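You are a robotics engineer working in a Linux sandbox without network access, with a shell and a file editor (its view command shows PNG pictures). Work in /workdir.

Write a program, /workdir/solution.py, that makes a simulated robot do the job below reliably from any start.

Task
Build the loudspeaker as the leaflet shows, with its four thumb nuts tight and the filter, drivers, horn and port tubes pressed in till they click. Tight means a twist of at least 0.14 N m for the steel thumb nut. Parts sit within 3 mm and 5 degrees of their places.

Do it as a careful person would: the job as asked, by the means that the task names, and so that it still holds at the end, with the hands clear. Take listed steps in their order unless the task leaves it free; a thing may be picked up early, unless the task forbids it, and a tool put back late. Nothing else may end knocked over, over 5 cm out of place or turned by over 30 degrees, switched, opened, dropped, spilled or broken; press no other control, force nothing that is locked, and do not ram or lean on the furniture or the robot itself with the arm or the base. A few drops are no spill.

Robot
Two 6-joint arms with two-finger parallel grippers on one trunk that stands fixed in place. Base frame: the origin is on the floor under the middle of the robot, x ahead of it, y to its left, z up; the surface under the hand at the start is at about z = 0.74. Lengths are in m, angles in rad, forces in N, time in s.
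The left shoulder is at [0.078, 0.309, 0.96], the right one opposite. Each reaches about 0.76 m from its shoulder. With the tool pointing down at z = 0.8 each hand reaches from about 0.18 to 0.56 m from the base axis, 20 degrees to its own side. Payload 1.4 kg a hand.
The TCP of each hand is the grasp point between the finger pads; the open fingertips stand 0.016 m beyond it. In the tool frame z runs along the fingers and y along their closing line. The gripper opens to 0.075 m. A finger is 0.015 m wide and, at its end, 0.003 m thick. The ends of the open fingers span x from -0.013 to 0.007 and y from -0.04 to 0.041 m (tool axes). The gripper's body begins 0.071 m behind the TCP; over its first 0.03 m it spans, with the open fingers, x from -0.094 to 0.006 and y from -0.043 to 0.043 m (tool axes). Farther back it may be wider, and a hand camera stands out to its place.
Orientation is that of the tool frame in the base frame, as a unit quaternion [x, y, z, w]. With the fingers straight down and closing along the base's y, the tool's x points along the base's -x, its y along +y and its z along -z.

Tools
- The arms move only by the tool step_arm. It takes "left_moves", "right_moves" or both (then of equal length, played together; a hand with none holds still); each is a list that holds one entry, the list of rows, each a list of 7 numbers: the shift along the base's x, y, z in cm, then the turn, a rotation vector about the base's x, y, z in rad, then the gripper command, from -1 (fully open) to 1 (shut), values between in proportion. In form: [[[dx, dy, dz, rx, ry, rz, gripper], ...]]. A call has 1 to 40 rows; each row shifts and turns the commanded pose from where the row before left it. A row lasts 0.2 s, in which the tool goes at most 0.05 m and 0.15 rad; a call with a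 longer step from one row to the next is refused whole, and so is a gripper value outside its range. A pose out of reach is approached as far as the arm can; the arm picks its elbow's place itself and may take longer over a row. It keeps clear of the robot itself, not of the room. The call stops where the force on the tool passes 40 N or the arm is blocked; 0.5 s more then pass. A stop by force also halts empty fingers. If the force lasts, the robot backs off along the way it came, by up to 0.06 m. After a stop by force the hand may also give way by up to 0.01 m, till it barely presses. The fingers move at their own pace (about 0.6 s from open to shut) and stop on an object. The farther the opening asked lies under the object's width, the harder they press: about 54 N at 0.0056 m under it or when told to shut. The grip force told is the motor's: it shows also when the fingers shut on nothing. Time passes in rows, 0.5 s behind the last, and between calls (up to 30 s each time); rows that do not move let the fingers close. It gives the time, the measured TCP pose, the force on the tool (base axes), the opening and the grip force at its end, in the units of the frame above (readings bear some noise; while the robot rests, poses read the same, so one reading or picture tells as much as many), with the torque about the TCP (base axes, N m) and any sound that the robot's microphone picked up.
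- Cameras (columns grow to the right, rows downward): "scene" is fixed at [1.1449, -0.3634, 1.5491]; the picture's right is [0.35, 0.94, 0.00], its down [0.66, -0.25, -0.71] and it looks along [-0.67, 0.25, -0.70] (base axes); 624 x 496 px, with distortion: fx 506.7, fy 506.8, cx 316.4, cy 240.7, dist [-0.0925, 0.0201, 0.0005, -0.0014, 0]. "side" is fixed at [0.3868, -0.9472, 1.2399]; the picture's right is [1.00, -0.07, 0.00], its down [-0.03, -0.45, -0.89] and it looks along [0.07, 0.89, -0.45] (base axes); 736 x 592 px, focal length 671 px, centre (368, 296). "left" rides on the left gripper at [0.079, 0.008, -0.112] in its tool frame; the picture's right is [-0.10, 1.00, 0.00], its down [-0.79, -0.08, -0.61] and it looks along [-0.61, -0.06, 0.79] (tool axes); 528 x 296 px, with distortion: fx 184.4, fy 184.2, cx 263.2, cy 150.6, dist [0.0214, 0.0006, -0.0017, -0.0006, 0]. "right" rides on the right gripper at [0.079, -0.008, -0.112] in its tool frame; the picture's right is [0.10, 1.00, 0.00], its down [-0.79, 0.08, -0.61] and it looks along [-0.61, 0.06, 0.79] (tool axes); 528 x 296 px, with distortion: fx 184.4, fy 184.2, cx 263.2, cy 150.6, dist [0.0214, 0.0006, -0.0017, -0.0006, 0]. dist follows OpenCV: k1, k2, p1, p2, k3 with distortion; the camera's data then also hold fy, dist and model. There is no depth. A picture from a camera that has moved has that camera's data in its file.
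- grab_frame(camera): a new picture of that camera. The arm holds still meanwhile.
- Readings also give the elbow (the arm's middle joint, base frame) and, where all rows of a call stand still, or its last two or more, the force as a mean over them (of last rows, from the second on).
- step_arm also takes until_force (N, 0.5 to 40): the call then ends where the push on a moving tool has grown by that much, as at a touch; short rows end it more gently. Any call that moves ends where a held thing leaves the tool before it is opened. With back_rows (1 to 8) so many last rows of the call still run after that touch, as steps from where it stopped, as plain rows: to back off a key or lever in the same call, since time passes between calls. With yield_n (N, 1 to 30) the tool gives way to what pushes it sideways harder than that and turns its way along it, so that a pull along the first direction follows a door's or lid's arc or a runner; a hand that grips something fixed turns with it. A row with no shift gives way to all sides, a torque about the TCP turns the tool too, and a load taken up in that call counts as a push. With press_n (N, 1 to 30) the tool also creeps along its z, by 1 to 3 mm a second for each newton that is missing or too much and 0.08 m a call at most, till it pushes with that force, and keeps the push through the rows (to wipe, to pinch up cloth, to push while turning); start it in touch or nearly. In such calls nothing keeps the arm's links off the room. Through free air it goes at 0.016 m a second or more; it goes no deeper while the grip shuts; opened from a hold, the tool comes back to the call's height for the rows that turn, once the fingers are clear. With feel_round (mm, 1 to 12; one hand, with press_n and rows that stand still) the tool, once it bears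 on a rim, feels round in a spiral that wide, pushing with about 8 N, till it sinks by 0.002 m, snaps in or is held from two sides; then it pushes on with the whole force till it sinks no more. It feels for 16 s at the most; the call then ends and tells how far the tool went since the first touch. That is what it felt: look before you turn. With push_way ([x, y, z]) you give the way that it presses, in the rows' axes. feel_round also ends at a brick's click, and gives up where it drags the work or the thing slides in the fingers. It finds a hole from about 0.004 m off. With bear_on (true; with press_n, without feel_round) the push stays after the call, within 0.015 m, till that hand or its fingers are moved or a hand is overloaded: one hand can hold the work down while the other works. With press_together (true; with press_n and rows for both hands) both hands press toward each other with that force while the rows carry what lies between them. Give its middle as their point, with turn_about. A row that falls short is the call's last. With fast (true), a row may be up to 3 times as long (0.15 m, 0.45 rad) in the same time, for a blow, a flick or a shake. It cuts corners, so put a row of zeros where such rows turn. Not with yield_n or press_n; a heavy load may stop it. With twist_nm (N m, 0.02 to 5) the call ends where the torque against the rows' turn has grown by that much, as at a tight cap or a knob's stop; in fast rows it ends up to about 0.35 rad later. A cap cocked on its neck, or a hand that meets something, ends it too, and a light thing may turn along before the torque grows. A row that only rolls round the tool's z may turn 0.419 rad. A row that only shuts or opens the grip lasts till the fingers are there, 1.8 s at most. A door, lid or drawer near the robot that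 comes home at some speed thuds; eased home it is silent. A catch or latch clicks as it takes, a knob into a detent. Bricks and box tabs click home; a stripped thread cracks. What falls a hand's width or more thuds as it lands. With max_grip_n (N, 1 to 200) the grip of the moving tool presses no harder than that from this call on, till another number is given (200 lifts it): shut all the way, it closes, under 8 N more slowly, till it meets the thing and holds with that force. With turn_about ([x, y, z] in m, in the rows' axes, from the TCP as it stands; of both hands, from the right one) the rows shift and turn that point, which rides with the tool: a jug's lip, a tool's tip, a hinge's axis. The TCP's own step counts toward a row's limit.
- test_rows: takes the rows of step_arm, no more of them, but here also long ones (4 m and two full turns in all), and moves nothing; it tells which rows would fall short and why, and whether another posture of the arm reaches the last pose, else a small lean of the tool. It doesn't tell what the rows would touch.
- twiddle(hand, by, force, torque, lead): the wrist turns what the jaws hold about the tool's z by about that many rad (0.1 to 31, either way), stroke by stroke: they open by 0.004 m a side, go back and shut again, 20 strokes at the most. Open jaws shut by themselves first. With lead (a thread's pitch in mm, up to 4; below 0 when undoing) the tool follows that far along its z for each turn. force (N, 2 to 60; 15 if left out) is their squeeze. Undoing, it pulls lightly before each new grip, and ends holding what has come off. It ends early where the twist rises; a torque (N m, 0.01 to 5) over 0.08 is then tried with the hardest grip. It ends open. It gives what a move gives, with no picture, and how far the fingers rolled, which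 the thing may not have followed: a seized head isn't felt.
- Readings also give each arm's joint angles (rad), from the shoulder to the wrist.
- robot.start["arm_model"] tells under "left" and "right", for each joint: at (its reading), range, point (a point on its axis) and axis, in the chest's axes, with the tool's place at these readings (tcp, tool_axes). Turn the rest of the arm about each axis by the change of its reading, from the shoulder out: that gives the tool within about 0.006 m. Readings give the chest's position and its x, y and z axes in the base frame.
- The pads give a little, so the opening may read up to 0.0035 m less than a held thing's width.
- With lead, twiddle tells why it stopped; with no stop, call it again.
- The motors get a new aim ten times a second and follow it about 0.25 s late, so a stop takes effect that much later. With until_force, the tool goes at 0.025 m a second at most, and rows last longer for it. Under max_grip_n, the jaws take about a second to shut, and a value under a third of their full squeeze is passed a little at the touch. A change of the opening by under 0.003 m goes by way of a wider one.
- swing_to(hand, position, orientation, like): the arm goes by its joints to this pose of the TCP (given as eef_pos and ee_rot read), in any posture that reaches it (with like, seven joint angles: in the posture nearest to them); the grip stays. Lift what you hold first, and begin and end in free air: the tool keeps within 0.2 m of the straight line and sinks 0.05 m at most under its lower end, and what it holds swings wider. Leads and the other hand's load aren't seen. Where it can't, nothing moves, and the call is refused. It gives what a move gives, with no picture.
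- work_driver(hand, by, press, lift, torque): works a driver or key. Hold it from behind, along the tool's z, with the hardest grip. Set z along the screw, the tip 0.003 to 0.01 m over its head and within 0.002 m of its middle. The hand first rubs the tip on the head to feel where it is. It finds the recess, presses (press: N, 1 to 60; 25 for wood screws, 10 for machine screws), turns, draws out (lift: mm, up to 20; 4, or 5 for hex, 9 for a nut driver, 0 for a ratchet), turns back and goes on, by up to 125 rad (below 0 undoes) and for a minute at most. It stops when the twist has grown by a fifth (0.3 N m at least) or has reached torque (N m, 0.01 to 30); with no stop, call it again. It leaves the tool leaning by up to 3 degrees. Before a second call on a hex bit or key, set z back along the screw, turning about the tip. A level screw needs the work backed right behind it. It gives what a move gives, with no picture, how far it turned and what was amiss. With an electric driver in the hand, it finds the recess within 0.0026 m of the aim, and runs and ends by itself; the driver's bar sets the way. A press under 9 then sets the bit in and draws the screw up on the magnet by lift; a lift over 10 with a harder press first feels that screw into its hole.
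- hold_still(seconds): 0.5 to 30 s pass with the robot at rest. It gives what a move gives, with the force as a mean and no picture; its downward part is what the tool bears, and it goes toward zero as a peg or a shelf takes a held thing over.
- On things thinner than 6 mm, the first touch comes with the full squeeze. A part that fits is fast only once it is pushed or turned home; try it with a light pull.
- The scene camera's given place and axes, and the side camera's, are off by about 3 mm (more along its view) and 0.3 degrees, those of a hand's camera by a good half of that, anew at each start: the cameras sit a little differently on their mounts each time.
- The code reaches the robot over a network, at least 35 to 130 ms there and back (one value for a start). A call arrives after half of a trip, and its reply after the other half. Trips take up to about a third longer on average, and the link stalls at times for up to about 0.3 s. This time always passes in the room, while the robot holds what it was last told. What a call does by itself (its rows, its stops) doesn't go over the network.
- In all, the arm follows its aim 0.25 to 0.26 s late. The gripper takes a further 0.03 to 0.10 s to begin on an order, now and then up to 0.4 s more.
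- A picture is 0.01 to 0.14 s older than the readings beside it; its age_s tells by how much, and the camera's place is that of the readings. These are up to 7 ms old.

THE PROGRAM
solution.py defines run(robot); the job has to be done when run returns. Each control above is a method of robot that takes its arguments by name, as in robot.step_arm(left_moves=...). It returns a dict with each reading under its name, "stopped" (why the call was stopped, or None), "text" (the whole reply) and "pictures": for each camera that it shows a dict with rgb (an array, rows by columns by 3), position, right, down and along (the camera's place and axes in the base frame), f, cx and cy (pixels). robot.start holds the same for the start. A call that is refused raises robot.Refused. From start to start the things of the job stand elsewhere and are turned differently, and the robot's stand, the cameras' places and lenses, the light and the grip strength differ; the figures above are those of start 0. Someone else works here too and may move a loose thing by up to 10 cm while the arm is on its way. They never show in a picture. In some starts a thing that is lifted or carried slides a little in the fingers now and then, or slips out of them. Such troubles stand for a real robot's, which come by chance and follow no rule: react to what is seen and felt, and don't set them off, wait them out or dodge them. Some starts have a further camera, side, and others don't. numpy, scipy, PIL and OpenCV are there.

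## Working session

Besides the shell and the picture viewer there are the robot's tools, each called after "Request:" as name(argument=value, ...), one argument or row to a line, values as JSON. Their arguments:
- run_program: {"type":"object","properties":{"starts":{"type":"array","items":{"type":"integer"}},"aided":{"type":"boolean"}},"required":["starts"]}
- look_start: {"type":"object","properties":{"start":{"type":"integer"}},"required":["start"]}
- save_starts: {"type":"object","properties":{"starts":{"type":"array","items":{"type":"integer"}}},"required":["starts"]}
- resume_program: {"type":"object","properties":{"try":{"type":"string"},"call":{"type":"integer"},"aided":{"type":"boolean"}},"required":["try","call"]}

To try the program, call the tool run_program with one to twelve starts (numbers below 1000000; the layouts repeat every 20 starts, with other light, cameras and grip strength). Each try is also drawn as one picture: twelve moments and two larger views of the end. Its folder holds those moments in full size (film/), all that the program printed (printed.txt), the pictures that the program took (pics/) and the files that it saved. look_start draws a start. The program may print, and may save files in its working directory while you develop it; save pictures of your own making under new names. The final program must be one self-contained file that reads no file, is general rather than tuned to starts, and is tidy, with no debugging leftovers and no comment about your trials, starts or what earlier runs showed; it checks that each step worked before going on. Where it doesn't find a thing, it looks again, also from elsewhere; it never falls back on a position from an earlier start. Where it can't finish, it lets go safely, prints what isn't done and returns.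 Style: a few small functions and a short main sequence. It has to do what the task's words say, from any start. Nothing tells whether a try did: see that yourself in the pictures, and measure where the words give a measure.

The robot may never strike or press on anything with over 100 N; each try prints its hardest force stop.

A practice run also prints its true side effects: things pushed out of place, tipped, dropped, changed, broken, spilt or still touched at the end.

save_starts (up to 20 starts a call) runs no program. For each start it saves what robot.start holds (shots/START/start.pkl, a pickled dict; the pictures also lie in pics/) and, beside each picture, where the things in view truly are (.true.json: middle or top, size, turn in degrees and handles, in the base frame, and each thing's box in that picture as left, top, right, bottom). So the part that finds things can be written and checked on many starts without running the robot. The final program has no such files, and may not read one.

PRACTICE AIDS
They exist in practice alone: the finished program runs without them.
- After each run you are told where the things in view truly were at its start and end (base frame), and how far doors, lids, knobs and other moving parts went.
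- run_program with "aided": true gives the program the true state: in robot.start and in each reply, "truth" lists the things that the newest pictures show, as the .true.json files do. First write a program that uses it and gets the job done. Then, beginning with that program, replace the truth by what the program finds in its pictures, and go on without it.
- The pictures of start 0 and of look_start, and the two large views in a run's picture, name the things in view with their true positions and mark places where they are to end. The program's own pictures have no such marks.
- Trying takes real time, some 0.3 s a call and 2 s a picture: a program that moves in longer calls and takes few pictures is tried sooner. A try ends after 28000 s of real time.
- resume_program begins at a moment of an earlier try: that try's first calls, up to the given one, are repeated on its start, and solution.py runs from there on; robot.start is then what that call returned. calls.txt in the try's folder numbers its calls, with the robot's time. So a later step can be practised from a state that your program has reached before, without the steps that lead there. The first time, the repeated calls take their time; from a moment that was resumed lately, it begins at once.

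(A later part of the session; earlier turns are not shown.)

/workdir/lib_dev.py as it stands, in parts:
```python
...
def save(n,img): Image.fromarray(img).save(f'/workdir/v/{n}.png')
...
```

```bash
cd /workdir; cat src/e_bench.py src/g_find.py src/i_main.py src/a_geometry.py
```

```text
# ---------------------------------------------------------------- what lies on the bench

TABLE, TRAY, BATTENS = 0.74, 0.008, 0.024           # the table's height; that of a tray and of the baffle's rest over it
WORKTOP = flat(0.525, -0.06, TABLE), (0.275, 0.56)  # the middle of the table within reach, and half its size
TRAY_HALF = 0.145, 0.092
ROUGH, STANDING, LOOSE = spread(5, 0.2, 0.05, 0.6), spread(2, 0.2, 0.05, 2), spread(2, 1.5, 1.5, 2)
Sight = namedtuple('Sight', 'share count marks camera unsure cov link doubt')


class Bench:
    """The two arms and the things that stand about."""

    def __init__(self, robot):
        self.robot, self.belief, self.things = robot, Belief(), []
        self.arms = self.left, self.right = [Arm(robot, side, self.belief) for side in ('left', 'right')]
        self.cabinet, self.stand = Thing('cabinet', WORKTOP[0], cabinet_shape()), None

    def put(self, thing, deviations):
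        if thing not in self.things:
            self.things.append(thing)
        self.belief.reset(thing, deviations)

    def forget(self, thing):
        self.things = [other for other in self.things if other is not thing]

    def named(self, name):
        return [thing for thing in self.things if thing.name == name]

    def nearest_arm(self, pose):
        return min(self.arms, key=lambda arm: size(pose[:2, 3] - arm.pivots[0, :2]))

    def park(self, arm):
        if size(arm.pose[:2, 3] - (0.3, 0.42 * arm.outward)) > 0.05:
            arm.travel(grip_pose((0.3, 0.42 * arm.outward, 0.92), 0.46 * arm.outward, 0))

    def use(self, arm):
        """Gets the other arm out of this one's way."""
        self.park(self.right if arm is self.left else self.left)

    def room(self, pose, opening, without=None):
        """How much room the hand has to spare at a pose."""
        balls = hand_balls(opening)
        points = apply(pose, balls[:, :3])
        gaps = [t.shape.distance(t.pose, points) for t in self.things if t is not without and size(t.pose[:3, 3] - pose[:3, 3]) < 0.4]
        return (np.min(gaps + [points[:, 2] - TABLE], axis=0) - balls[:, 3]).min()

    def middle_ground(self):
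        """What is uppermost between the arms: the baffle while it lies on its tray, then that tray."""
        return next((raised(baffle.pose, 0.009) for baffle in self.named('baffle')), self.stand)

    def grounds(self):
        """The flat places that a part may stand on, each with half its size."""
        closed = any(shape is SHAPES['baffle'] for shape, _ in self.cabinet.shape.fitted)
        return [WORKTOP, (self.middle_ground(), (0.07, 0.2)), (raised(self.cabinet.pose, 0.087 if closed else 0.012), (0.065, 0.2)),
                *[(raised(thing.pose, TRAY), TRAY_HALF) for thing in self.things if 'tray' in thing.name]]

    def level_at(self, pose):
        return max([TABLE] + [ground[2, 3] for ground, half in self.grounds() if (abs(inverse(ground) @ pose)[:2, 3] < half).all()])

    def resting_places(self, part):
        """Free places that both arms reach."""
        places = [self.middle_ground() @ flat(0, y, 0) for y in (0.08, 0.02, 0.13, -0.04)]
        return [p for p in places if all(size(t.pose[:2, 3] - p[:2, 3]) > 0.07 for t in self.things if t.name in KINDS and t.name != 'baffle' and t is not part)]

    def blockers(self, arm, but=()):
        """What may hide things from the arm's camera."""
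        return [t for t in self.things if t not in but] + ([Thing(arm.held.name, arm.pose @ arm.hold)] if arm.held else [])

    def compare(self, arm, view, things, backlash=0):
        """Fits the camera and the things to a picture. If they match poorly, the joints are allowed more backlash."""
        cov, drift = self.belief.cov.copy(), self.belief.slots[arm][DRIFT]
        cov[drift, drift] += (backlash * WANDER) ** 2
        link, prior = self.belief.link(arm, arm.camera_link(), things), [arm.pose @ arm.camera] + [t.pose for t in things]
        noise = np.r_[spread(0.3, 0.3, 0.06, 0.06), np.tile(spread(0.25, 0.25, 0.08, 0.08), len(things))]
        doubt = link @ cov @ link.T + np.diag(noise ** 2)
        unsure, view.pose = np.sqrt(np.diag(doubt)[3:6].max()), prior[0]
        others, copies = self.blockers(arm, things), [copy(t) for t in things]
        if unsure > 0.01:
            view.pose = best_aim(view, things, min(3 * unsure, 0.13), apply(arm.pose, (0, 0, -0.2)))
            fit(view, copies, doubt, (7, 4), others, prior)
            view.pose = best_stand(view, copies)
        marks = fit(view, copies, doubt, (7, 4, 2.5) if unsure > 0.007 else (5, 2.5), others, prior)
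        sight = Sight(*marks.match(), marks, view.pose, unsure, cov, link, doubt)
        if not backlash and sight.share < 0.82 * arm.usual_match and sight.count > 150:
            wider = self.compare(arm, view, things, 3)
            sight = wider if wider.share > sight.share + 0.08 else sight
        view.pose = sight.camera
        return sight

    def follow_stray(self, arm, view, thing):
        """Seeks a thing close by where it is believed to be; tells whether it is better seen elsewhere."""
        others = self.blockers(arm, [thing])
        here, there = copy(thing), Thing(thing.name, best_place(view, thing, others), thing.shape)
        old, new = (likeness([view], t, others) for t in (here, there))
        if new < max(old + 0.03, 0.7 * arm.usual_match) or size(there.pose[:3, 3] - here.pose[:3, 3]) < 0.0015:
            return False
        thing.pose = there.pose
        self.put(thing, STANDING)
        return True

    def look(self, arm, view=None, focus=None):
        """Takes a picture and corrects the arm's errors and the things' poses by it."""
        view = view or arm.snap()
        seen = np.bincount(Marks(view, self.things).owner, minlength=len(self.things))
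        things = [thing for thing, count in zip(self.things, seen) if count > 3]
        if not things:
            return view
        sight = self.compare(arm, view, things)
        doubtful = [t for i, t in enumerate(things) if t.name != 'cabinet' and sight.marks.match(i)[1] > 12
                    and (t is focus or sight.marks.match(i)[0] < 0.6 * arm.usual_match)]
        if sight.unsure < 0.01 and any([self.follow_stray(arm, view, thing) for thing in doubtful]):
            sight = self.compare(arm, view, things)
        view.match, view.marks = {t: sight.marks.match(i) for i, t in enumerate(things)}, sight.marks
        view.good = sight.share > (0.72 if sight.unsure < 0.02 else 0.85) * arm.usual_match
        if view.good:
            self.belief.learn(sight.cov, sight.link, sight.doubt, sight.marks)
        if view.good and sight.count > 400:
            arm.usual_match += (0.5 if sight.share > arm.usual_match else 0.05) * (sight.share - arm.usual_match)
        view.pose = arm.pose @ arm.camera
        return view

    def sight(self, arm, thing):
        """Looks at a thing, more than once if need be. Unless hidden, it and the cabinet have to be where they were."""
        for _ in range(3):
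            view = self.look(arm, focus=thing)
            shown = [t for t, (_, count) in view.match.items() if (count > 60 if t is self.cabinet else t is thing)]
            amiss = [t for t in shown if view.match[t][0] < 0.6 * arm.usual_match]
            if not amiss and (view.good or not shown):
                return view
            self.belief.loosen(thing, STANDING)
            arm.lift(0.006)
        lost = (amiss or shown)[0]
        self.forget(lost)
        raise Trouble(f'the {lost.name} is not where it was')

    def look_at_held(self, arm, view):
        """Finds how the part sits in the fingers. Between the pads it can only slide and swivel."""
        view_pose, view.pose = view.pose, arm.camera
        others = [Thing(t.name, inverse(arm.pose) @ t.pose, t.shape) for t in self.things]
        swivel = np.r_[np.cross((0, 1, 0), arm.hold[:3, 3] - TIP), 0, 1, 0]
        sag = np.r_[arm.pose[2, :3], 0, 0, 0]
        best = None
        for slide, turned in ((1.2, 1.2), (5, 7)):
            ways = np.vstack([np.diag(spread(0.5, 0.5, 0.5, 0.5)), sag * slide * MM, swivel * turned * DEG, np.eye(6)[0] * slide * MM / 3])
            part = Thing(arm.held.name, arm.hold)
            marks = fit(view, [part], block_diag(np.eye(6) * 1e-10, ways.T @ ways), (slide + 4, 4, 2.5), others, [arm.camera, arm.grasped])
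            if best is None or marks.match()[0] > best[0].match()[0] + 0.08:
                best = marks, part.pose, slide
        marks, pose, slide = best
        view.pose, view.held_marks = view_pose, marks
        if marks.match()[0] > 0.65 * arm.usual_match and marks.match()[1] > 10:
            arm.hold = pose
            if slide > 2:
                arm.grasped = pose
        return marks.match()[0]
# ---------------------------------------------------------------- finding things

STOCK = {'left': {'driver': 4, 'horn': 1, 'port': 2}, 'right': {'pad': 2, 'filter': 1, 'brace': 2, 'nut': 4}}
# Where each hand looks from: x, how far to its side of the cabinet, z, and its outward yaw and lean in degrees.
LOOKOUTS = [(0.38, 0.15, 0.96, -20, 22), (0.42, 0.33, 0.95, -5, 28), (0.48, 0.4, 0.92, -15, 30),
            (0.53, 0.33, 0.95, 0, 24), (0.5, 0.25, 0.92, 20, 28), (0.4, 0.33, 0.89, 0, 8)]


def seek(views, model, ground, half, known, count=1):
    """Where on a rectangle of ground the views best show things like the model, clear of those already known."""
    def apart(pose, things):
        return all(t.shape.distance(t.pose, [apply(pose, (0, 0, 0.006))])[0] > 0.004 for t in things)

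    folds = KINDS[model.name].folds if model.name in KINDS else 2
    places = (place for place in candidates(views, model.shape, folds, ground, half) if apart(place[1], known))
    scores, found = {Thing(model.name, pose, model.shape): score for score, pose in islice(places, count + 5)}, []
    for _ in range(count):
        likely = [thing for thing in scores if apart(thing.pose, found)]
        for thing in likely:
            thing.likeness = likeness(views, thing, known + found)
            thing.worth = thing.likeness * scores[thing] ** 0.3
        found += sorted((thing for thing in likely if thing.likeness > 0.55), key=lambda thing: thing.worth)[-1:]
    return found


def find_cabinet(bench):
    """Finds the cabinet with the fixed camera. The arms fold in, one by one, if they hide it."""
    camera, found = bench.robot.start['pictures']['scene']['position'], []
    for arm in [None, *sorted(bench.arms, key=lambda arm: size(arm.pivots[0] - camera))]:
        if arm:
            bench.use(arm)
            arm.travel(flat(*arm.pivots[0, :2], 0, -arm.outward * np.pi / 3) @ grip_pose((0.24, 0, 0.98), 0, 0))
        view = View(bench.robot.grab_frame(camera='scene')['pictures']['scene'])
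        found += seek([view], bench.cabinet, *WORKTOP, [])
        if any(thing.likeness > 0.72 for thing in found):
            break
    if not found:
        raise Trouble('the cabinet is not in sight')
    bench.cabinet.pose = max(found, key=lambda thing: thing.worth).pose
    bench.put(bench.cabinet, ROUGH)


def lookouts(bench, aside=0.0):
    middle = bench.cabinet.pose[1, 3]
    return [(arm, grip_pose((x - abs(aside), middle + arm.outward * (y + aside), z), arm.outward * yaw * DEG, lean * DEG))
            for arm in bench.arms for x, y, z, yaw, lean in LOOKOUTS]


def look_from(bench, arm, pose):
    bench.use(arm)
    arm.travel(pose)
    view = arm.snap()
    arm.find_fingers(view)
    bench.look(arm, view)
    view.from_cabinet = inverse(bench.cabinet.pose) @ view.pose
    return view


def note(bench, views, name, count, ground, half, deviations):
    """Adds the things of one kind that are still missing, as far as the views show them."""
    missing = count - len(bench.named(name))
    for thing in seek(views, Thing(name, ground), ground, half, bench.things, missing) if missing else []:
        bench.put(thing, deviations)
    return len(bench.named(name)) == count


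def centre_tray(bench, tray, parts):
    """A tray's ends are hard to see. If parts seem to stand beyond them, it is taken to lie under their middle."""
    along = [(inverse(tray.pose) @ part.pose)[0, 3] for part in parts]
    if any(abs(x) > TRAY_HALF[0] for x in along):
        tray.pose = tray.pose @ flat((min(along) + max(along)) / 2, 0, 0)
        bench.put(tray, ROUGH)


def take_stock(bench, views):
    """Finds the baffle, the trays to both sides of the cabinet and the parts on them; tells whether that is all."""
    found = [note(bench, views, 'baffle', 1, raised(WORKTOP[0], BATTENS), WORKTOP[1], ROUGH)]
    for arm in bench.arms:
        beside = flat(WORKTOP[0][0, 3], bench.cabinet.pose[1, 3] + arm.outward * 0.35, TABLE)
        found.append(note(bench, views, f'{arm.side} tray', 1, beside, (0.15, 0.12), ROUGH))
        for tray in bench.named(f'{arm.side} tray'):
            strip = raised(tray.pose, TRAY), (0.25, TRAY_HALF[1])
            found += [note(bench, views, name, count, *strip, STANDING) for name, count in STOCK[arm.side].items()]
            centre_tray(bench, tray, [part for name in STOCK[arm.side] for part in bench.named(name)])
    return all(found)


def survey(bench):
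    """Finds all that is needed, from other places if something is missing."""
    find_cabinet(bench)
    views = []
    for aside in (0, 0.03, -0.03):
        views += [view for view in (look_from(bench, *spot) for spot in lookouts(bench, aside)) if view.good]
        for view in views:
            view.pose = bench.cabinet.pose @ view.from_cabinet
        if views and take_stock(bench, views):
            break
    if not bench.named('baffle'):
        raise Trouble('the baffle is not in sight')
    bench.stand = raised(bench.named('baffle')[0].pose, TRAY - BATTENS)


def best_guess(bench, views, thing, seat):
    """Where the views best show a lost thing: on whatever it can stand on, or on its way into its seat."""
    guesses = []
    if thing is bench.cabinet:
        guesses += seek(views, thing, *WORKTOP, [])
    elif thing.name == 'baffle':
        guesses += seek(views, thing, raised(WORKTOP[0], BATTENS), WORKTOP[1], bench.things)
    else:
        guesses += [guess for ground, half in bench.grounds() for guess in seek(views, thing, ground, half, bench.things)
                    if abs(bench.level_at(guess.pose) - guess.pose[2, 3]) < 0.003]
    for height in np.arange(0.001, KINDS[thing.name].entry * MM + 0.002, 0.003) if thing.name in KINDS else []:
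        guesses.append(Thing(thing.name, raised(bench.cabinet.pose @ seat, height)))
        guesses[-1].likeness = likeness(views, guesses[-1], bench.things)
    return max(guesses, key=lambda guess: guess.likeness, default=None)


def find_again(bench, thing, seat):
    """Looks for a lost thing, first around the place where it was last, then from all the lookouts."""
    last, arm = thing.pose, bench.nearest_arm(thing.pose)
    bench.forget(thing)
    around = [(arm, flat(*last[:2, 3], 0, arm.bearing(last[:3, 3]) + yaw) @ grip_pose((-0.04, 0, 0.91), 0, 0.4)) for yaw in (0.5, -0.5)]
    views, guesses = [], []
    for spot in around + sorted(lookouts(bench), key=lambda spot: size(spot[1][:3, 3] - last[:3, 3])):
        views.append(look_from(bench, *spot))
        guess = best_guess(bench, views[-4:], thing, seat) if len(views) > 1 else None
        guesses += [guess] if guess else []
        best = max(guesses, key=lambda guess: guess.likeness, default=None)
        if best and best.likeness > 0.7 - 0.01 * len(views):
            thing.pose = best.pose
            bench.put(thing, spread(3, 1, 0.3, 3))
            return
    raise Trouble(f'the {thing.name} is not in sight, or it has fallen over')
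# ---------------------------------------------------------------- the job

# The leaflet's steps: each part with its seat in the cabinet's frame.
LEAFLET = [('filter', flat(0, 0, 0.012)),
           *[('brace', flat(0, y, 0.012, np.pi / 2)) for y in (0.032, -0.032)],
           *[('pad', flat(0, y, 0.012)) for y in (0.106, -0.106)],
           ('baffle', flat(0, 0, 0.078)),
           *[('nut', flat(x, y, 0.087)) for x, y in ((-0.046, -0.181), (0.046, 0.181), (-0.046, 0.181), (0.046, -0.181))],
           *[('driver', flat(0.016, y, 0.051)) for y in (-0.125, -0.063, 0.063, 0.125)],
           ('horn', flat(0.016, 0, 0.051)),
           *[('port', flat(-0.036, y, 0.051)) for y in (-0.094, 0.094)]]


def withdraw(bench):
    """Takes both hands clear of the work."""
    for arm in bench.arms:
        try:
            if arm.held:
                let_go(bench, arm)
            bench.park(arm)
        except (Trouble, bench.robot.Refused) as trouble:
            print(f'The {arm.side} hand is not parked: {trouble}.')


def run(robot):
    bench, steps = Bench(robot), list(LEAFLET)
    try:
        survey(bench)
        while steps:
            fit_part(bench, *steps[0])
            steps.pop(0)
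        print('The loudspeaker is built.')
    except (Trouble, robot.Refused) as trouble:
        print(f"Stopped: {trouble}. Not fitted: {', '.join(name for name, _ in steps)}.")
    withdraw(bench)
"""Builds the loudspeaker of the leaflet.

The hand cameras match the edges of known shapes. Each picture refines both the places of the parts
and a model of the arm's own errors. Parts are set in by sight and touch, and each step is checked.
"""
from collections import namedtuple
from copy import copy
from dataclasses import dataclass
from functools import cached_property
from itertools import islice

import cv2
import numpy as np
from scipy.linalg import block_diag
from scipy.spatial.transform import Rotation

MM, DEG = 0.001, np.pi / 180
CORNERS = [(1, 1), (-1, 1), (-1, -1), (1, -1)]


class Trouble(Exception):
    """A step did not work."""


# ---------------------------------------------------------------- poses (4 x 4) and twists (shift, turn)

def turn(vector):
    return cv2.Rodrigues(np.array(vector, float))[0]


def frame(position=(0, 0, 0), rotation=np.eye(3)):
    pose = np.eye(4)
    pose[:3, :3], pose[:3, 3] = rotation, position
    return pose


def flat(x, y, z, yaw=0.0):
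    return frame((x, y, z), turn((0, 0, yaw)))


def inverse(pose):
    return frame(-pose[:3, :3].T @ pose[:3, 3], pose[:3, :3].T)


def apply(pose, points):
    return np.asarray(points) @ pose[:3, :3].T + pose[:3, 3]


def nudged(pose, twist):
    return frame(pose[:3, 3] + twist[:3], turn(twist[3:]) @ pose[:3, :3])


def raised(pose, height):
    return frame((0, 0, height)) @ pose


def twist_to(pose, goal):
    return np.r_[goal[:3, 3] - pose[:3, 3], Rotation.from_matrix(goal[:3, :3] @ pose[:3, :3].T).as_rotvec()]


def yaw_of(pose):
    return np.arctan2(pose[1, 0], pose[0, 0])


def size(vector):
    return float(np.linalg.norm(vector))


def least_squares(matrix, vector):
    return np.linalg.solve(matrix.T @ matrix + 1e-6 * np.eye(6), matrix.T @ vector)


def spread(across, up, tilt, yaw):
    """Standard deviations of a twist, from mm and degrees."""
    return np.array([across * MM, across * MM, up * MM, tilt * DEG, tilt * DEG, yaw * DEG])
```

```bash
cd /workdir; cat exp.py; cat tracing.py; cat padplan.py; cat dev_solution.py; cat score.py; head -5 end022.txt
```

```text
"""pad release experiment"""
from tracing import *
_lay=dev.lay_in
def cycles(b,arm,seat):
    part=arm.held; on=inverse(b.cabinet.pose)@seat; rel=inverse(SEAT[0])@on
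    tilt=np.arccos(min(1,rel[2,2])); drop=rel[2,3]-.45*.0503*tilt
    log('EXP',arm.side,'tilt %.0f drop %.0f'%(tilt/DEG,drop*1e3))
    for c in range(6):
        seat=b.cabinet.pose@on
        ok=_lay(b,arm,seat); v=c%3
        T=lambda:vs(part,SEAT[0],arm.pose@hold)
        hold=arm.hold; tool=arm.pose; o=['EXP v%d'%v,int(ok),'held',here(arm),T()]
        if c==5 or drop>.007 and c: return True
        arm.held=None
        play=1.75
        if v==2: play=max([1.75]+[p for p in(2.5,3.2,4,5) if b.room(arm.pose,(50.3+2*p)*MM)>.0012])
        arm.grip((50.3+2*play)*MM); o+=['open%.1f'%play,here(arm),T()]
        if v: 
            arm.lift(.004,.001); o+=['up4',here(arm),T()]
            arm.lift(.01,.002); o+=['up14',here(arm),T()]
            arm.lift(.02)
        else: arm.lift(.036)
        o+=['up',here(arm),T()]
        log(*o)
        if drop>.007:
            part.pose=tool@hold; b.put(part,LOOSE); arm.held=None; raise Done()
        arm.move(raised(tool,.014)); arm.settle(raised(tool,.014),(.001,.001,.004)); arm.move(tool,.004); o=['EXP  down',here(arm),T()]
        arm.grip(0); o+=['shut',here(arm),T(),st(arm)]; log(*o)
        if c==0: on=raised(on,-drop)
        now=arm.pose@hold; arm.held=part
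        arm.hold=arm.grasped=inverse(arm.pose)@raised(now,(b.cabinet.pose@on)[2,3]-now[2,3])
        arm.check_grip(); arm.lift(.006,.003)
class Done(Exception): pass
dev.SEATING['pad']=cycles
dev.sits=(lambda s:lambda b,p,seat,a:s(b,p,seat,a) if p.name!='pad' else size((inverse(b.cabinet.pose@seat)@p.pose)[:2,3])<.02)(dev.sits)
def run(robot):
    try:
        b=Bench(Spy(robot)); dev.survey(b)
        for step in LEAFLET[:5]:
            try: dev.fit_part(b,*step)
            except Done:
                for a in b.arms: a.lift(.05)
                p=min(b.named('pad'),key=lambda t:size(t.pose[:3,3]-(b.cabinet.pose@step[1])[:3,3])); b.forget(p); b.cabinet.shape.fitted.append((p.shape,step[1]))
    except Exception: log('CRASH',traceback.format_exc()); print('CRASH',traceback.format_exc()[-300:])
"""wraps the program's functions so that they log against the truth (if there is one)"""
import dev
from dev import *
import functools
B=[None]
def f1(v): return '['+' '.join('%.1f'%x for x in v)+']'
def true_of(part,pose=None):
    """nearest true thing of that kind: pose, tilt"""
    spy=B[0].robot; pose=part.pose if pose is None else pose
    c=[(flat(*t['centre'][:2],t['foot_top_z'][0],(t['yaw']+90)*DEG),t['tilt']) for t in spy.truth or [] if KIND.get(t['name'])==part.name]
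    return min(c,key=lambda p:size(p[0][:3,3]-pose[:3,3])) if c else (None,0)
def vs(part,seat,pose=None):
    """true offset of the part from its seat, in the cabinet"""
    p,tilt=true_of(part,pose); c=true_of(B[0].cabinet)[0]
    if p is None or c is None: return 'T?'
    e=inverse(seat)@inverse(c)@p; per=360/KINDS[part.name].folds
    return 'T'+f1([*e[:3,3]*1e3,(yaw_of(e)/DEG+per/2)%per-per/2,tilt])
def wrap(owner,name,after,before=None):
    fn=getattr(owner,name)
    @functools.wraps(fn)
    def w(*a,**k):
        s=None
        try: s=before(*a,**k) if before else None
        except Exception: log('TRACE',traceback.format_exc())
        r=fn(*a,**k)
        try:
            if after: after(r,s,*a,**k)
        except Exception: log('TRACE',traceback.format_exc())
        return r
    setattr(owner,name,w)
SEAT=[np.eye(4)]
def st(a): return 'w%.1f F%s Mz%.2f'%(a.width*1e3,f1(a.force),a.moment[2])
def n(): return '#%d'%B[0].robot.n
def clock(): return 't=%d'%B[0].robot.last['clock']
def here(a): return f1((inverse(SEAT[0])@inverse(B[0].cabinet.pose)@a.pose@a.hold)[:3,3]*1e3)
def a_look(v,s,b,a,view=None,focus=None):
    pickle.dump(dict(n=b.robot.n,side=a.side,cam=v.pose,tool=a.pose,mount=a.camera,width=a.width,held=a.held and a.held.name,hold=a.hold,things=[(t.name,t.pose) for t in b.things],seat=SEAT[0]),open('looks.pkl','ab'))
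    if v.match:
        log(' ',n(),'look',a.side[0],'%.2f/%d'%v.marks.match(),'' if v.good else 'BAD(u%.2f)'%a.usual_match,f1(mm(v.marks.moved[:6])),' '.join('%s %.2f/%d'%(t.name[:3],*m) for t,m in v.match.items() if m[1]>15 and m[0]<.45 or t is focus))
    show(b.robot,v)
wrap(Bench,'look',a_look)
wrap(Bench,'follow_stray',lambda r,s,b,a,v,t:r and log('  STRAY',t.name,f1(mm(twist_to(s,t.pose))[[0,1,5]])),lambda b,a,v,t:t.pose)
def a_held(m,s,b,a,v): log(' ',n(),'held %.2f/%d'%v.held_marks.match(),f1(mm(twist_to(s,a.hold))),'vs grasp',f1(mm(twist_to(a.grasped,a.hold))[[0,2,4]])); show(b.robot,v)
wrap(Bench,'look_at_held',a_held,lambda b,a,v:a.hold)
def b_take(b,p,plan): b.focus=p; log(n(),clock(),'TAKE',p.name,plan.arm.side,'worth %.2f lean %d drop %d'%(plan.worth,round(np.degrees(np.arccos(min(1,-plan.grip[2,2])))),round(plan.spin[2,3]*1e3)),f1(p.pose[:3,3]*1e3))
def a_take(r,s,b,p,plan): log(' ',n(),'taken',f1(mm(twist_to(inverse(plan.grip),plan.arm.hold))[[0,2,4]]),st(plan.arm),'tilt',true_of(p,plan.arm.pose@plan.arm.hold)[1])
wrap(dev,'grasp',a_take,b_take)
def a_line(r,s,b,a,seat,h,l=None): log(' ',n(),'lined',f1(offset(a,seat())*1e3),'cab',here(a),vs(a.held,SEAT[0],a.pose@a.hold))
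wrap(dev,'line_up',a_line)
def a_circle(r,s,a,seat,rad,h,f,c=8): log('   ',n(),'r%.1f f%.1f'%(rad*1e3,f[1]),here(a),vs(a.held,SEAT[0],a.pose@a.hold),st(a))
wrap(dev,'circle',a_circle)
def a_sq(r,s,b,a): log(' ',n(),'squared',f1(mm(twist_to(s,a.hold))),st(a),true_of(a.held,a.pose@a.hold)[1])
wrap(dev,'square_up',a_sq,lambda b,a:a.hold)
wrap(dev,'let_go',None,lambda b,a:log(' ',n(),'let go at',here(a),vs(a.held,SEAT[0],a.pose@a.hold),st(a)))
def a_in(r,p,b,plan,seat):
    e=inverse(seat)@inverse(b.cabinet.pose)@p.pose
    log(n(),clock(),'SET',p.name,'seen',f1([*e[:3,3]*1e3,(yaw_of(e)/DEG+45)%90-45]),vs(p,seat),'fast' if p.fast else '')
wrap(dev,'set_in',a_in,lambda b,plan,seat:plan.arm.held)
def a_push(r,s,a,poses,f,point,**k):
    if point is TIP:
        p=true_of(a.held,a.pose@a.hold)[0]; log('   ',n(),'stroke %.1f'%a.held.turns,f1(mm(twist_to(poses[-1],a.pose))),st(a),'true z %.0f yaw %.0f'%(p[2,3]*1e3,yaw_of(p)/DEG) if p is not None else '')
    elif a.held.name=='nut' and len(poses)>4: log('   ',n(),'rub',here(a),vs(a.held,SEAT[0],a.pose@a.hold),st(a))
wrap(Arm,'push',a_push)
wrap(dev,'grip_anew',lambda r,s,a,seat:log('   ',n(),'anew',here(a),vs(a.held,SEAT[0],a.pose@a.hold),st(a),'tip %.1f'%(1e3*(apply(a.pose,TIP)[2]-seat[2,3]))))
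def b_free(b,seat): log(n(),clock(),'TROUBLE',traceback.format_exc().strip().split('\n')[-1],'<',' < '.join(f.name for f in traceback.extract_tb(sys.exc_info()[2])[::-1] if f.name!='w'))
wrap(dev,'free_hands',None,b_free)
wrap(dev,'find_again',lambda r,s,b,t,seat:log(n(),clock(),'FOUND',t.name,f1(t.pose[:3,3]*1e3),'was',f1(s[:3,3]*1e3),'true',true_of(t)[0] is not None and f1([*true_of(t)[0][:3,3]*1e3,true_of(t)[1]])),lambda b,t,seat:t.pose)
wrap(dev,'best_guess',lambda r,s,*a:r and log('  guess %.2f'%r.likeness,f1(r.pose[:3,3]*1e3)))
def a_survey(r,s,b):
    log(n(),clock(),'SURVEY')
    for t in b.things:
        p=true_of(t)[0]; log('   ',t.name,'%.2f'%t.likeness,f1([*t.pose[:3,3]*1e3,yaw_of(t.pose)/DEG]),f1(mm(twist_to(p,t.pose))[:3]) if p is not None else '')
wrap(dev,'survey',a_survey)
def b_fit(b,name,seat):
    SEAT[0]=seat; checkpoint(b.robot,b,[s is seat for _,s in LEAFLET].index(True))
wrap(dev,'fit_part',None,b_fit)
_init=Bench.__init__
def init(b,robot): _init(b,robot); B[0]=b
Bench.__init__=init
dev.print=lambda *a:(log('PRINT',*a),print(*a))
def traced(robot):
    try: dev.run(Spy(robot))
    except Exception: log('CRASH',traceback.format_exc()); print('CRASH',traceback.format_exc()[-300:])
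def resume(robot,run,first,last=None):
    spy,b=restore(robot,f'/workdir/runs/{run}/ck_{first}.pkl'); b.robot=spy; B[0]=b
    b.cabinet.shape.fitted=[(SHAPES[name],p) for (name,_),(_,p) in zip(LEAFLET,b.cabinet.shape.fitted)]
    for t in b.things:
        if t is not b.cabinet: t.shape=SHAPES[t.name]
    try:
        for step in LEAFLET[first:last]: dev.fit_part(b,*step)
        dev.withdraw(b)
    except Exception: log('CRASH',traceback.format_exc()); print('CRASH',traceback.format_exc()[-300:])
import sys
from dev import *
from lib_dev import load,truth
class R:
    def __init__(s,k): s.start=load(k)
def bench(k):
    b=Bench(R(k)); from_truth(b,truth(k)); c=b.named('cabinet')[0]; b.cabinet.pose=c.pose; b.forget(c); b.put(b.cabinet,ROUGH); b.stand=raised(b.named('baffle')[0].pose,-.016)
    for n,s in LEAFLET[:3]: b.forget(b.named(n)[0]); b.cabinet.shape.fitted.append((SHAPES[n],s))
    return b
def desc(b,p,goal):
    tool=goal@p.spin@p.grip; a=p.arm
    return '%s w%.2f lean%d sh%d tilt%.0f z%.0f elbow%.2f room %s'%(a.side[0],p.worth,round(np.degrees(np.arccos(min(1,-p.grip[2,2])))),round(abs(apply(p.grip,TIP)[1])*1e3),np.degrees(np.arccos(min(1,p.spin[2,2]))),p.spin[2,3]*1e3,a.solve(tool)[2]+a.bend(a.solve(tool))[2],[round(b.room(tool,(50.3+2*x)*MM,b.pad)*1e3,1) for x in(1.75,3,5)])
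if __name__=='__main__':
  for k in map(int,sys.argv[1:]):
    b=bench(k); out=[]
    for n,seat in LEAFLET[3:5]:
        goal=b.cabinet.pose@seat; b.pad=part=b.named('pad')[0]
        plan,spot=plan_route(b,part,goal)
        if spot is not None: part.pose=spot; plan,spot=plan_route(b,part,goal)
        out.append(desc(b,plan,goal)); b.forget(part)
    print(k,(b.cabinet.pose[:2,3]*1e3).round(),round(yaw_of(b.cabinet.pose)/DEG),' | '.join(out).replace('np.float64',''),flush=True)
import sys; sys.path.insert(0,'/workdir')
from tracing import traced as run
"""end truth (mm, deg) -> errors in the cabinet's frame, fitted to nuts/drivers/horn/filter"""
import sys,numpy as np
SEATS={'brace':[(0,32),(0,-32)],'pad':[(0,106),(0,-106)],'baffle':[(0,0)],'filter':[(0,0)],'nut':[(-46,-181),(46,181),(-46,181),(46,-181)],'driver':[(16,y) for y in(-125,-63,63,125)],'horn':[(16,0)],'port':[(-36,94),(-36,-94)],'cab':[(0,0)]}
Z=dict(brace=784,pad=762,baffle=822,filter=765,nut=833,driver=814,horn=814,port=814,cab=787)
for line in open(sys.argv[1]):
    if not line.strip(): continue
    k,*items=[s.split() for s in line.split(';')]
    T=[(i[0],np.array(i[1:3],float),float(i[3]),float(i[4])) for i in items]
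    c,a=T[0][1],np.radians(T[0][3]+90)
    R=lambda a:np.array([[np.cos(a),-np.sin(a)],[np.sin(a),np.cos(a)]])
    near=lambda n,p:np.array(min(SEATS[n],key=lambda s:np.hypot(*(R(-a)@(p-c)-s))),float)
    P=[(near(n,p),p) for n,p,z,y in T if n in('nut','cab','filter')]
    A,B=np.array([p[0] for p in P]),np.array([p[1] for p in P]); A0,B0=A-A.mean(0),B-B.mean(0)
    a=np.arctan2((A0[:,0]*B0[:,1]-A0[:,1]*B0[:,0]).sum(),(A0*B0).sum()); c=B.mean(0)-R(a)@A.mean(0)
    out={}
    for n,p,z,y in T:
        e=np.r_[R(-a)@(p-c)-near(n,p),z-Z[n]]; dy=(y-np.degrees(a)+45)%90-45 if n in('brace','pad','baffle','filter','horn') else 0
        out.setdefault(n,[]).append((np.linalg.norm(e),abs(dy),e))
    print(k[0],' '.join('%s x%d %.1f/%.0f'%(n,len(v),max(x[0] for x in v),max(x[1] for x in v)) for n,v in out.items() if n!='cab'),'| pads',[tuple(x[2][:2].round(1).tolist()) for x in out['pad']])
110; cab 563 -84 787 -82; brace 559 -52 784 8; pad 581 -187 762 -82; brace 568 -115 784 8; pad 549 22 762 97; baffle 564 -84 822 -82; filter 563 -84 765 -82; nut 544 -269 833 0; nut 582 102 833 0; nut 491 89 833 0; nut 635 -256 833 0; driver 598 -205 814 0; driver 571 -19 814 0; driver 589 -144 814 0; driver 562 42 814 0; horn 580 -82 814 -82
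111; cab 554 -75 787 -96; brace 558 -42 784 -6; pad 543 -181 762 84; brace 551 -106 784 -6; pad 567 32 762 83; baffle 555 -75 822 -96; filter 554 -75 765 -96; nut 491 -250 833 0; nut 618 101 833 0; nut 526 110 833 0; nut 582 -259 833 0; driver 559 -201 814 0; driver 577 -14 814 0; driver 565 -140 814 0; driver 583 48 814 0; horn 571 -77 814 -96
112; cab 544 -83 787 -88; brace 543 -52 784 2; pad 548 -189 762 92; brace 545 -116 784 2; pad 540 22 762 92; baffle 545 -84 822 -88; filter 544 -83 765 -87; nut 506 -266 833 0; nut 582 99 833 0; nut 490 95 833 0; nut 598 -262 833 0; driver 566 -208 814 0; driver 558 -20 814 0; driver 564 -146 814 0; driver 556 41 814 0; horn 561 -83 814 -87
113; cab 537 -75 787 -92; brace 539 -43 784 -2; pad 534 -181 762 88; brace 536 -107 784 -2; pad 541 31 762 88; baffle 538 -76 822 -92; filter 537 -75 765 -92; nut 485 -254 833 0; nut 590 104 833 0; nut 498 107 833 0; nut 576 -258 833 0; driver 549 -201 814 0; driver 556 -13 814 0; driver 552 -139 814 0; driver 559 48 814 0; horn 554 -76 814 -92
114; cab 545 -76 787 -95; brace 547 -44 784 -5; pad 534 -182 762 84; brace 542 -107 784 -5; pad 555 31 762 85; baffle 545 -76 822 -95; nut 483 -252 833 0; nut 606 101 833 0; nut 515 109 833 0; nut 574 -260 833 0; driver 550 -202 814 0; driver 566 -15 814 0; driver 555 -141 814 0; driver 572 47 814 0; horn 561 -78 814 -95; port 501 -167 814 0
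```

```bash
cd /workdir; python3 score.py end022.txt; ls runs | tail -40 | tr '\n' ' '; echo; for d in runs/019_* runs/020_* runs/023_*; do grep -h -B1 -A0 "SET pad" $d/log.txt | grep "SET pad" | sed "s|^|$(basename $d) |" ; done | cut -c1-130
```

```text
110 brace x2 0.7/0 pad x2 2.9/1 baffle x1 1.1/0 filter x1 0.3/0 nut x4 0.4/0 driver x4 1.5/0 horn x1 1.4/0 | pads [(2.7, 1.1), (1.6, 0.6)]
111 brace x2 1.1/0 pad x2 2.7/1 baffle x1 0.9/0 filter x1 0.4/0 nut x4 0.5/0 driver x4 1.5/0 horn x1 1.2/0 | pads [(-0.7, -0.9), (2.3, 1.4)]
112 brace x2 0.8/1 pad x2 0.9/1 baffle x1 1.2/1 filter x1 0.3/0 nut x4 0.5/0 driver x4 2.0/0 horn x1 1.1/0 | pads [(-0.7, 0.3), (0.7, -0.6)]
113 brace x2 0.7/0 pad x2 0.8/0 baffle x1 1.2/0 filter x1 0.2/0 nut x4 0.7/0 driver x4 1.6/0 horn x1 0.9/0 | pads [(0.8, 0.1), (-0.1, 0.2)]
114 brace x2 0.5/0 pad x2 1.5/1 baffle x1 0.6/0 nut x4 0.5/0 driver x4 1.2/0 horn x1 1.1/0 port x1 1.1/0 | pads [(-1.2, -0.9), (1.0, 1.1)]
115 brace x2 0.8/0 pad x2 3.3/1 baffle x1 0.8/0 filter x1 0.2/0 nut x4 0.6/0 driver x4 1.3/0 horn x1 0.7/0 | pads [(3.2, -0.9), (2.0, -0.4)]
116 brace x2 1.0/0 pad x2 0.9/1 baffle x1 0.7/0 filter x1 0.4/0 nut x4 0.6/0 driver x4 1.2/0 horn x1 0.8/1 | pads [(0.0, -0.2), (0.3, 0.9)]
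117 brace x2 0.5/0 pad x2 1.6/1 baffle x1 1.0/0 nut x4 0.4/0 driver x4 1.4/0 horn x1 0.6/0 port x1 1.0/0 | pads [(-1.6, 0.1), (0.7, 1.3)]
018_start51 018_start53 018_start56 018_start58 018_start59 018_start60 018_start65 019_start64 019_start70 019_start71 019_start75 019_start77 019_start78 019_start79 019_start80 020_start101 020_start102 020_start103 020_start105 020_start106 020_start107 020_start108 020_start109 021_start105 022_start110 022_start111 022_start112 022_start113 022_start114 022_start115 022_start116 022_start117 023_start23 023_start24 023_start30 023_start31 023_start33 023_start35 023_start38 023_start39 
019_start64 #150 t=256 SET pad seen [0.9 -0.6 -0.3 0.3] T[1.3 0.3 0.0 0.0 0.0] 
019_start64 #170 t=296 SET pad seen [1.0 0.6 -0.4 -0.1] T[0.7 -0.5 0.0 0.0 0.0] 
019_start70 #153 t=262 SET pad seen [-1.5 -1.8 -0.2 -0.1] T[-1.5 -1.8 0.0 0.0 0.0] 
019_start70 #170 t=298 SET pad seen [1.4 -0.0 -0.2 -0.5] T[2.2 -0.3 0.0 0.0 0.0] 
019_start71 #173 t=273 SET pad seen [0.8 1.9 0.0 0.2] T[1.7 0.6 0.0 0.0 0.0] 
019_start71 #199 t=314 SET pad seen [0.4 0.7 0.2 -0.3] T[0.3 -0.4 0.0 0.0 0.0] 
019_start75 #151 t=262 SET pad seen [-1.8 -1.0 -0.3 0.4] T[-1.2 -1.1 0.0 0.0 0.0] 
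019_start75 #173 t=304 SET pad seen [-0.3 0.2 -0.3 0.4] T[-1.0 -0.7 0.0 0.0 0.0] 
019_start77 #198 t=317 SET pad seen [0.4 -1.7 -0.2 -0.1] T[0.3 -0.9 0.0 0.0 0.0] 
019_start77 #222 t=360 SET pad seen [-1.2 -0.5 -0.0 -0.3] T[-2.3 -1.1 0.0 -1.0 0.0] 
019_start78 #164 t=268 SET pad seen [-0.6 2.5 -0.1 -0.5] T[-1.0 0.7 0.0 0.0 0.0] 
019_start78 #189 t=324 SET pad seen [-1.1 0.3 -0.1 -0.5] T[0.0 -0.8 0.0 0.0 0.0] 
019_start79 #182 t=318 SET pad seen [2.3 -0.3 -0.3 -0.2] T[2.7 0.6 0.0 -1.0 0.0] 
019_start79 #204 t=357 SET pad seen [-0.1 -0.0 -0.1 -0.3] T[-0.7 -0.5 0.0 -1.0 0.0] 
019_start80 #174 t=290 SET pad seen [-0.4 2.3 -0.2 -0.1] T[-0.5 1.2 0.0 0.0 0.0] 
019_start80 #192 t=325 SET pad seen [-1.3 -0.6 -0.3 -0.6] T[-1.5 -1.4 0.0 -1.0 0.0] 
020_start101 #158 t=267 SET pad seen [0.5 -0.8 -0.2 0.5] T[0.0 0.0 0.0 1.0 0.0] 
020_start101 #177 t=304 SET pad seen [0.6 -1.5 -0.2 0.3] T[1.0 -2.0 0.0 0.0 0.0] 
020_start102 #171 t=287 SET pad seen [0.6 2.6 -0.2 0.3] T[0.4 2.3 0.0 0.0 0.0] 
020_start102 #195 t=329 SET pad seen [1.4 -2.1 -0.4 -0.2] T[1.6 0.4 0.0 0.0 0.0] 
020_start102 #217 t=368 SET pad seen [-0.5 -0.3 -0.2 0.1] T[0.5 -1.2 0.0 0.0 0.0] 
020_start103 #156 t=257 SET pad seen [-1.1 -2.1 -0.3 -0.0] T[-0.6 0.1 0.0 0.0 0.0] 
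020_start103 #178 t=289 SET pad seen [0.4 0.7 -0.1 -0.4] T[1.4 1.2 0.0 -1.0 0.0] 
020_start103 #194 t=321 SET pad seen [-2.0 -0.1 -0.0 -0.9] T[-2.4 -1.3 0.0 -1.0 0.0] 
020_start105 #151 t=256 SET pad seen [0.0 -2.9 -0.3 0.0] T[0.5 -0.8 0.0 0.0 0.0] 
020_start105 #168 t=296 SET pad seen [1.0 0.3 -0.2 0.7] T[1.4 0.2 0.0 0.0 0.0] 
020_start105 #188 t=331 SET pad seen [-0.5 -0.5 -0.2 -0.4] T[-1.4 -1.2 0.0 -1.0 0.0] 
020_start106 #226 t=338 SET pad seen [1.9 -0.4 -0.2 -0.4] T[1.2 -2.0 0.0 0.0 0.0] 
020_start106 #245 t=372 SET pad seen [0.1 0.8 -0.3 -0.1] T[-0.1 -0.0 0.0 0.0 0.0] 
020_start107 #171 t=305 SET pad seen [-0.4 0.2 -0.0 0.1] T[-1.0 1.0 0.0 1.0 0.0] 
020_start107 #191 t=342 SET pad seen [-0.9 0.7 -0.1 -0.2] T[0.0 0.0 0.0 0.0 0.0] 
020_start108 #158 t=256 SET pad seen [-0.4 -0.0 -0.3 0.5] T[-1.0 1.0 0.0 1.0 0.0] 
020_start108 #181 t=296 SET pad seen [-1.0 -0.1 -0.2 -0.2] T[0.0 0.0 0.0 0.0 0.0] 
020_start109 #150 t=253 SET pad seen [-0.3 -0.8 -0.4 1.9] T[0.0 0.0 0.0 2.0 0.0] 
020_start109 #176 t=296 SET pad seen [0.4 0.1 0.1 -0.6] T[0.0 0.0 0.0 -1.0 0.0] 
023_start24 #299 t=469 SET pad seen [1.0 -2.3 0.0 -0.0] T[-0.4 -2.4 0.0 -1.0 0.0] 
023_start30 #239 t=355 SET pad seen [1.1 -2.0 -0.2 -1.2] T[0.5 -2.1 0.0 -1.0 0.0] 
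023_start31 #260 t=386 SET pad seen [-2.8 6.1 -0.1 0.5] T[-3.8 6.2 0.0 1.0 0.0] 
023_start33 #221 t=346 SET pad seen [-0.9 0.3 -0.4 -0.2] T[-0.7 1.0 0.0 0.0 0.0] 
```

```bash
cd /workdir; cat padplan2.py; sed -n 1,226p src/b_shapes.py | grep -n -i -A14 "def pad_shape\|def hand_balls\|^FINGERS"; cat dev.py
```

```text
from padplan import *
kind=KINDS['pad']
for k,i in [(10,4),(15,4),(4,4),(19,3),(18,3),(0,3),(11,3),(17,3)]:
    b=bench(k); goal=b.cabinet.pose@LEAFLET[i][1]; part=b.named('pad')[0]; print('layout',k,'pad',i)
    for tilt,drop in ((0,0),(0,2),(0,4),(0,6),(2,0),(2,3),(4,0),(4,4)):
        out=[]
        for arm in b.arms:
            best=(0,)
            for lean in (-12,-6)+LEANS+(46,):
              for shift in (-20,-10,3,12,20,27,35):
                for spin in (0,np.pi):
                    landing=frame((0,0,(drop+.45*kind.width*tilt*DEG)*MM),turn((0,-tilt*DEG,0)))
                    tool=goal@landing@flat(0,0,0,spin)@grip_on(kind,90,lean,shift)
                    if np.cos(yaw_of(goal)+spin+np.pi/2-arm.bearing(goal[:3,3]))<-.5: continue
                    j=arm.solve(tool)
                    if j is None: continue
                    e=j[2]+arm.bend(j)[2]
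                    if e>best[0]:
                        r=b.room(tool,53.8*MM,part)*1e3
                        if r>1: best=(round(e,2),lean,shift,round(r,1))
            out.append(arm.side[0]+str(tuple(float(x) for x in best)))
        print('  ',tilt,drop,*out,flush=True)
152:def pad_shape():
153-    s, x, y, z, bevel = Shape(), 25.2, 50.05, 19.75, 3.8
154-    for level in (0, z):
155-        s.rect(x - bevel, y - bevel, level)
156-    for k in (1, -1):
157-        for level in (bevel, z - bevel):
158-            s.line((k * x, bevel - y, level), (k * x, y - bevel, level))
159-            s.line((bevel - x, k * y, level), (x - bevel, k * y, level))
160-    for inset in bevel * (1 - np.eye(3)):
161-        s.box(inset - (x, y, 0), (x, y, z) - inset)
162-    return s
163-
164-
165-def nut_shape():
166-    s = Shape()
--
213:FINGERS = {-1: [(-45.4, 2.3, -30.1), (-7.5, 0.3, 13.2), (4, 1.2, 17.3), (7, 2.4, 11.8), (8, 6.6, -15.6), (7.2, 22.7, -51.9), (5.1, 24.3, -68.6)],
214-           1: [(-44.6, 1.4, -30.8), (-7.1, -0.2, 13.9), (3.4, 0.8, 17.2), (6.6, 1.5, 12.8), (7.7, 5.5, -15), (7.9, 22.7, -56.3), (4.7, 25.7, -61.5)]}
215-
216-
217:def hand_balls(opening):
218-    """Balls that fill the hand and the room that it needs around it: x, y, z and radius in the tool's frame, in m."""
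219-    def chain(*balls):
220-        return np.vstack([np.linspace(a, b, int(size(np.subtract(a, b)) / 7) + 2) for a, b in zip(balls, balls[1:])])
221-
222-    finger = chain((-93, 22, -54, 3), (-70, 16, -45, 3), (-45, 10, -30, 2), (-7.5, 3, 13, 0), (4.5, 3, 16, 0), (7, 3, 11, 0),
223-                   (7, 6, -15, 1), (7, 22, -52, 2), (7, 23, -70, 3), (-93, 22, -70, 3)) + (0, opening / 2 / MM, 0, 0)
224-    body = chain((0, 37, -77, 8), (0, -37, -77, 8), (-88, -37, -77, 8), (-88, 37, -77, 8))
225-    camera = np.vstack([chain((0, 0, -125, 16), (70, 0, -125, 16)), [(87, -8, -122, 22), (87, 8, -122, 22)]])
226-    return np.vstack([finger, finger * (1, -1, 1, 1), body, camera]) * MM
"""development harness: loads src/*.py into one namespace, logs calls, checkpoints"""
import glob,os,pickle,sys,time,json,traceback
os.environ.setdefault('OMP_NUM_THREADS','1'); os.environ.setdefault('OPENBLAS_NUM_THREADS','1')
for _f in sorted(glob.glob('/workdir/src/*.py')): exec(compile(open(_f).read(),_f,'exec'))
cv2.setNumThreads(1)
np.set_printoptions(precision=1,suppress=True,linewidth=200)
from PIL import Image
SHAPES['cabinet']=cabinet_shape()
KIND={'plywood speaker cabinet':'cabinet','plywood brace':'brace','felt pad':'pad','speaker baffle':'baffle','filter module':'filter','steel thumb nut':'nut','cone driver':'driver','treble horn':'horn'}
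LOG=[None]
def log(*a):
    if LOG[0] is None: LOG[0]=open('log.txt','a')
    LOG[0].write(' '.join(map(str,a))+'\n'); LOG[0].flush()
def packed(r):
    r=dict(r); r['pictures']={c:dict(p,rgb=cv2.imencode('.jpg',p['rgb'],[cv2.IMWRITE_JPEG_QUALITY,98,cv2.IMWRITE_JPEG_SAMPLING_FACTOR,cv2.IMWRITE_JPEG_SAMPLING_FACTOR_444])[1]) for c,p in (r.get('pictures') or {}).items()}; return r
def unpacked(c):
    for p in (c[2].get('pictures') or {}).values():
        if p['rgb'].ndim<3: p['rgb']=cv2.imdecode(p['rgb'],1)
    return c
class Spy:
    def __init__(s,robot,n=0):
        s.r=robot; s.start=robot.start; s.Refused=robot.Refused; s.n=n; s.truth=robot.start.get('truth'); s.f=open('calls.pkl','wb'); s.last=robot.start
        pickle.dump(('start',{},robot.start),s.f)
    def __getstate__(s): return {}
    def __getattr__(s,name):
        if name.startswith('_'): raise AttributeError(name)
        def call(**k):
            try: r=getattr(s.r,name)(**k)
            except s.Refused as e: log('REFUSED',name,e); raise
            s.n+=1; pickle.dump((name,k,packed(r)),s.f); s.f.flush()
            if r.get('truth'): s.truth=r['truth']
            if 'clock' in r:
                s.last=r
                extra=[l for l in r['text'].split('\n') if l.split(':')[0] not in r or not any(l.startswith(p) for p in ('left','right','clock','chest'))]
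                extra=[l for l in extra if l.strip() and not l.startswith('truth')]
                opt={a:b for a,b in k.items() if 'moves' not in a}
                if extra or r['stopped'] or 'out of reach' in r['text']: log(f'  #{s.n} t={r["clock"]} {name} {opt} stopped={r["stopped"]} |',' | '.join(extra)[:600])
            return r
        return call
def truth_things(T):
    out=[Thing(KIND[t['name']],flat(*t['centre'][:2],t['foot_top_z'][0],(t['yaw']+90)*DEG)) for t in T if t['name'] in KIND]
    g=lambda n:[t for t in out if t.name==n]
    h=g('horn')[0].pose; f=g('filter')[0].pose
    out+=[Thing('left tray',h@flat(-.1,0,-.008)),Thing('right tray',f@flat(.02,.059,-.008))]+[Thing('port',h@flat(0,y,0)) for y in (.07,-.07)]
    return out
def from_truth(b,T):
    for t in truth_things(T): b.put(t,spread(2 if 'tray' in t.name else .6,.2,.05,.5))
def overlay(view,k=3):
    im=cv2.resize(view.image.clip(0,255).astype(np.uint8),None,fx=k,fy=k,interpolation=cv2.INTER_CUBIC)
    for name,good in (('marks',(0,255,0)),('held_marks',(0,255,255))):
        m=getattr(view,name,None)
        if m is None: continue
        for p,t in zip(m.pixels,m.trust): cv2.circle(im,tuple(int(v) for v in ((p+.5)*k-.5)*16),14,good if t>.5 else (255,0,0),-1,cv2.LINE_AA,4)
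    return im[::-1,::-1]
def show(spy,view,name=''):
    os.makedirs('ov',exist_ok=True); Image.fromarray(overlay(view,2)).save(f'ov/{spy.n:04d}{name}.jpg',quality=90)
def checkpoint(spy,state,name):
    pickle.dump((spy.n,state),open(f'ck_{name}.pkl','wb')); log(f'== checkpoint {name} at call {spy.n} t={spy.last.get("clock")}')
def restore(robot,path):
    n,b=pickle.load(open(path,'rb')); spy=Spy(robot,n); b.left.robot=b.right.robot=spy; return spy,b
def mm(t): t=np.asarray(t); return np.r_[t[:3]*1000,t[3:]/DEG]
def calls(run):
    f=open(f'/workdir/runs/{run}/calls.pkl','rb'); out=[]
    while True:
        try: out.append(unpacked(pickle.load(f)))
        except EOFError: return out
```

```bash
cd /workdir; ls runs/020_start105/ov | sed -n 1,200p | tr '\n' ' ' | cut -c1-600; echo; grep -n -B14 "#151 t=256 SET pad" runs/020_start105/log.txt | cut -c1-160; python3 -c "
from PIL import Image
import glob
fs=['runs/020_start105/ov/0151.jpg','runs/020_start103/ov/0156.jpg','runs/020_start102/ov/0195.jpg','runs/020_start105/ov/0188.jpg']
ims=[Image.open(f) for f in fs]; print([i.size for i in ims])
W,H=ims[0].size
o=Image.new('RGB',(2*700,2*H))
for i,m in enumerate(ims): o.paste(m.crop((178,0,878,H)),((i%2)*700,(i//2)*H))
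o.save('v/padcheck.png')"
```

```text
0004.jpg 0006.jpg 0008.jpg 0010.jpg 0012.jpg 0014.jpg 0017.jpg 0019.jpg 0021.jpg 0023.jpg 0025.jpg 0027.jpg 0029.jpg 0031.jpg 0037.jpg 0039.jpg 0046.jpg 0048.jpg 0050.jpg 0056.jpg 0066.jpg 0068.jpg 0084.jpg 0086.jpg 0088.jpg 0094.jpg 0104.jpg 0106.jpg 0119.jpg 0121.jpg 0123.jpg 0129.jpg 0134.jpg 0137.jpg 0139.jpg 0143.jpg 0145.jpg 0148.jpg 0151.jpg 0154.jpg 0156.jpg 0160.jpg 0162.jpg 0165.jpg 0168.jpg 0171.jpg 0173.jpg 0179.jpg 0181.jpg 0185.jpg 0188.jpg 0190.jpg 0192.jpg 0196.jpg 0198.jpg 0206.jpg 0208.jpg 0210.jpg 0214.jpg 0216.jpg 0284.jpg 0286.jpg 0288.jpg 0292.jpg 0296.jpg 0299.jpg 0301.j

110-  #130 lined [0.1 -0.4 23.7] cab [-166.9 -59.7 44.7] T[-166.7 -58.7 44.0 3.0 1.0]
111-  #131 let go at [-167.5 -58.1 22.2] T[-166.8 -57.7 21.0 3.0 1.0] w48.8 F[0.8 0.2 0.5] Mz0.00
112-  #134 look r 0.82/803  [0.0 -0.5 0.0 -0.0 -0.1 0.0] pad 0.79/166
113-#134 t=225 TAKE pad left worth 0.63 lean 40 drop 3 [374.6 -12.2 773.1]
114-  #137 look l 0.75/785  [-1.6 1.3 -1.0 0.3 -0.1 -0.1] pad 0.69/138
115-  #139 look l 0.77/655  [-0.2 -0.8 -0.1 0.2 0.0 0.1] pad 0.72/115
116-  #140 taken [-0.4 0.7 0.1] w48.8 F[-1.0 0.9 0.6] Mz-0.04 tilt 0
117-  #143 look l 0.76/512  [-0.1 -0.4 0.0 -0.1 -0.4 -0.1] cab 0.76/288
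118-  #143 held 0.65/91 [-0.3 0.1 -0.5 0.2 0.2 0.2] vs grasp [-0.3 -0.5 0.2]
119-  #145 look l 0.67/122  [0.1 -0.2 0.1 0.0 -0.1 -0.0] cab 0.66/105
120-  #146 lined [0.9 -0.4 3.1] cab [-0.9 0.4 6.1] T[-0.6 0.1 5.0 -1.0 1.0]
121-  #148 look l 0.84/39  [0.0 0.1 0.1 0.0 -0.0 0.0] 
122-  #148 let go at [0.4 -0.2 2.1] T[1.5 -0.8 2.0 -1.0 0.0] w48.8 F[-2.9 0.4 -0.5] Mz0.00
123-  #151 look l 0.76/740  [-0.0 -0.3 0.9 -0.0 -0.2 0.0] pad 0.83/105
124:#151 t=256 SET pad seen [0.0 -2.9 -0.3 0.0] T[0.5 -0.8 0.0 0.0 0.0] 
[(1056, 592), (1056, 592), (1056, 592), (1056, 592)]
```

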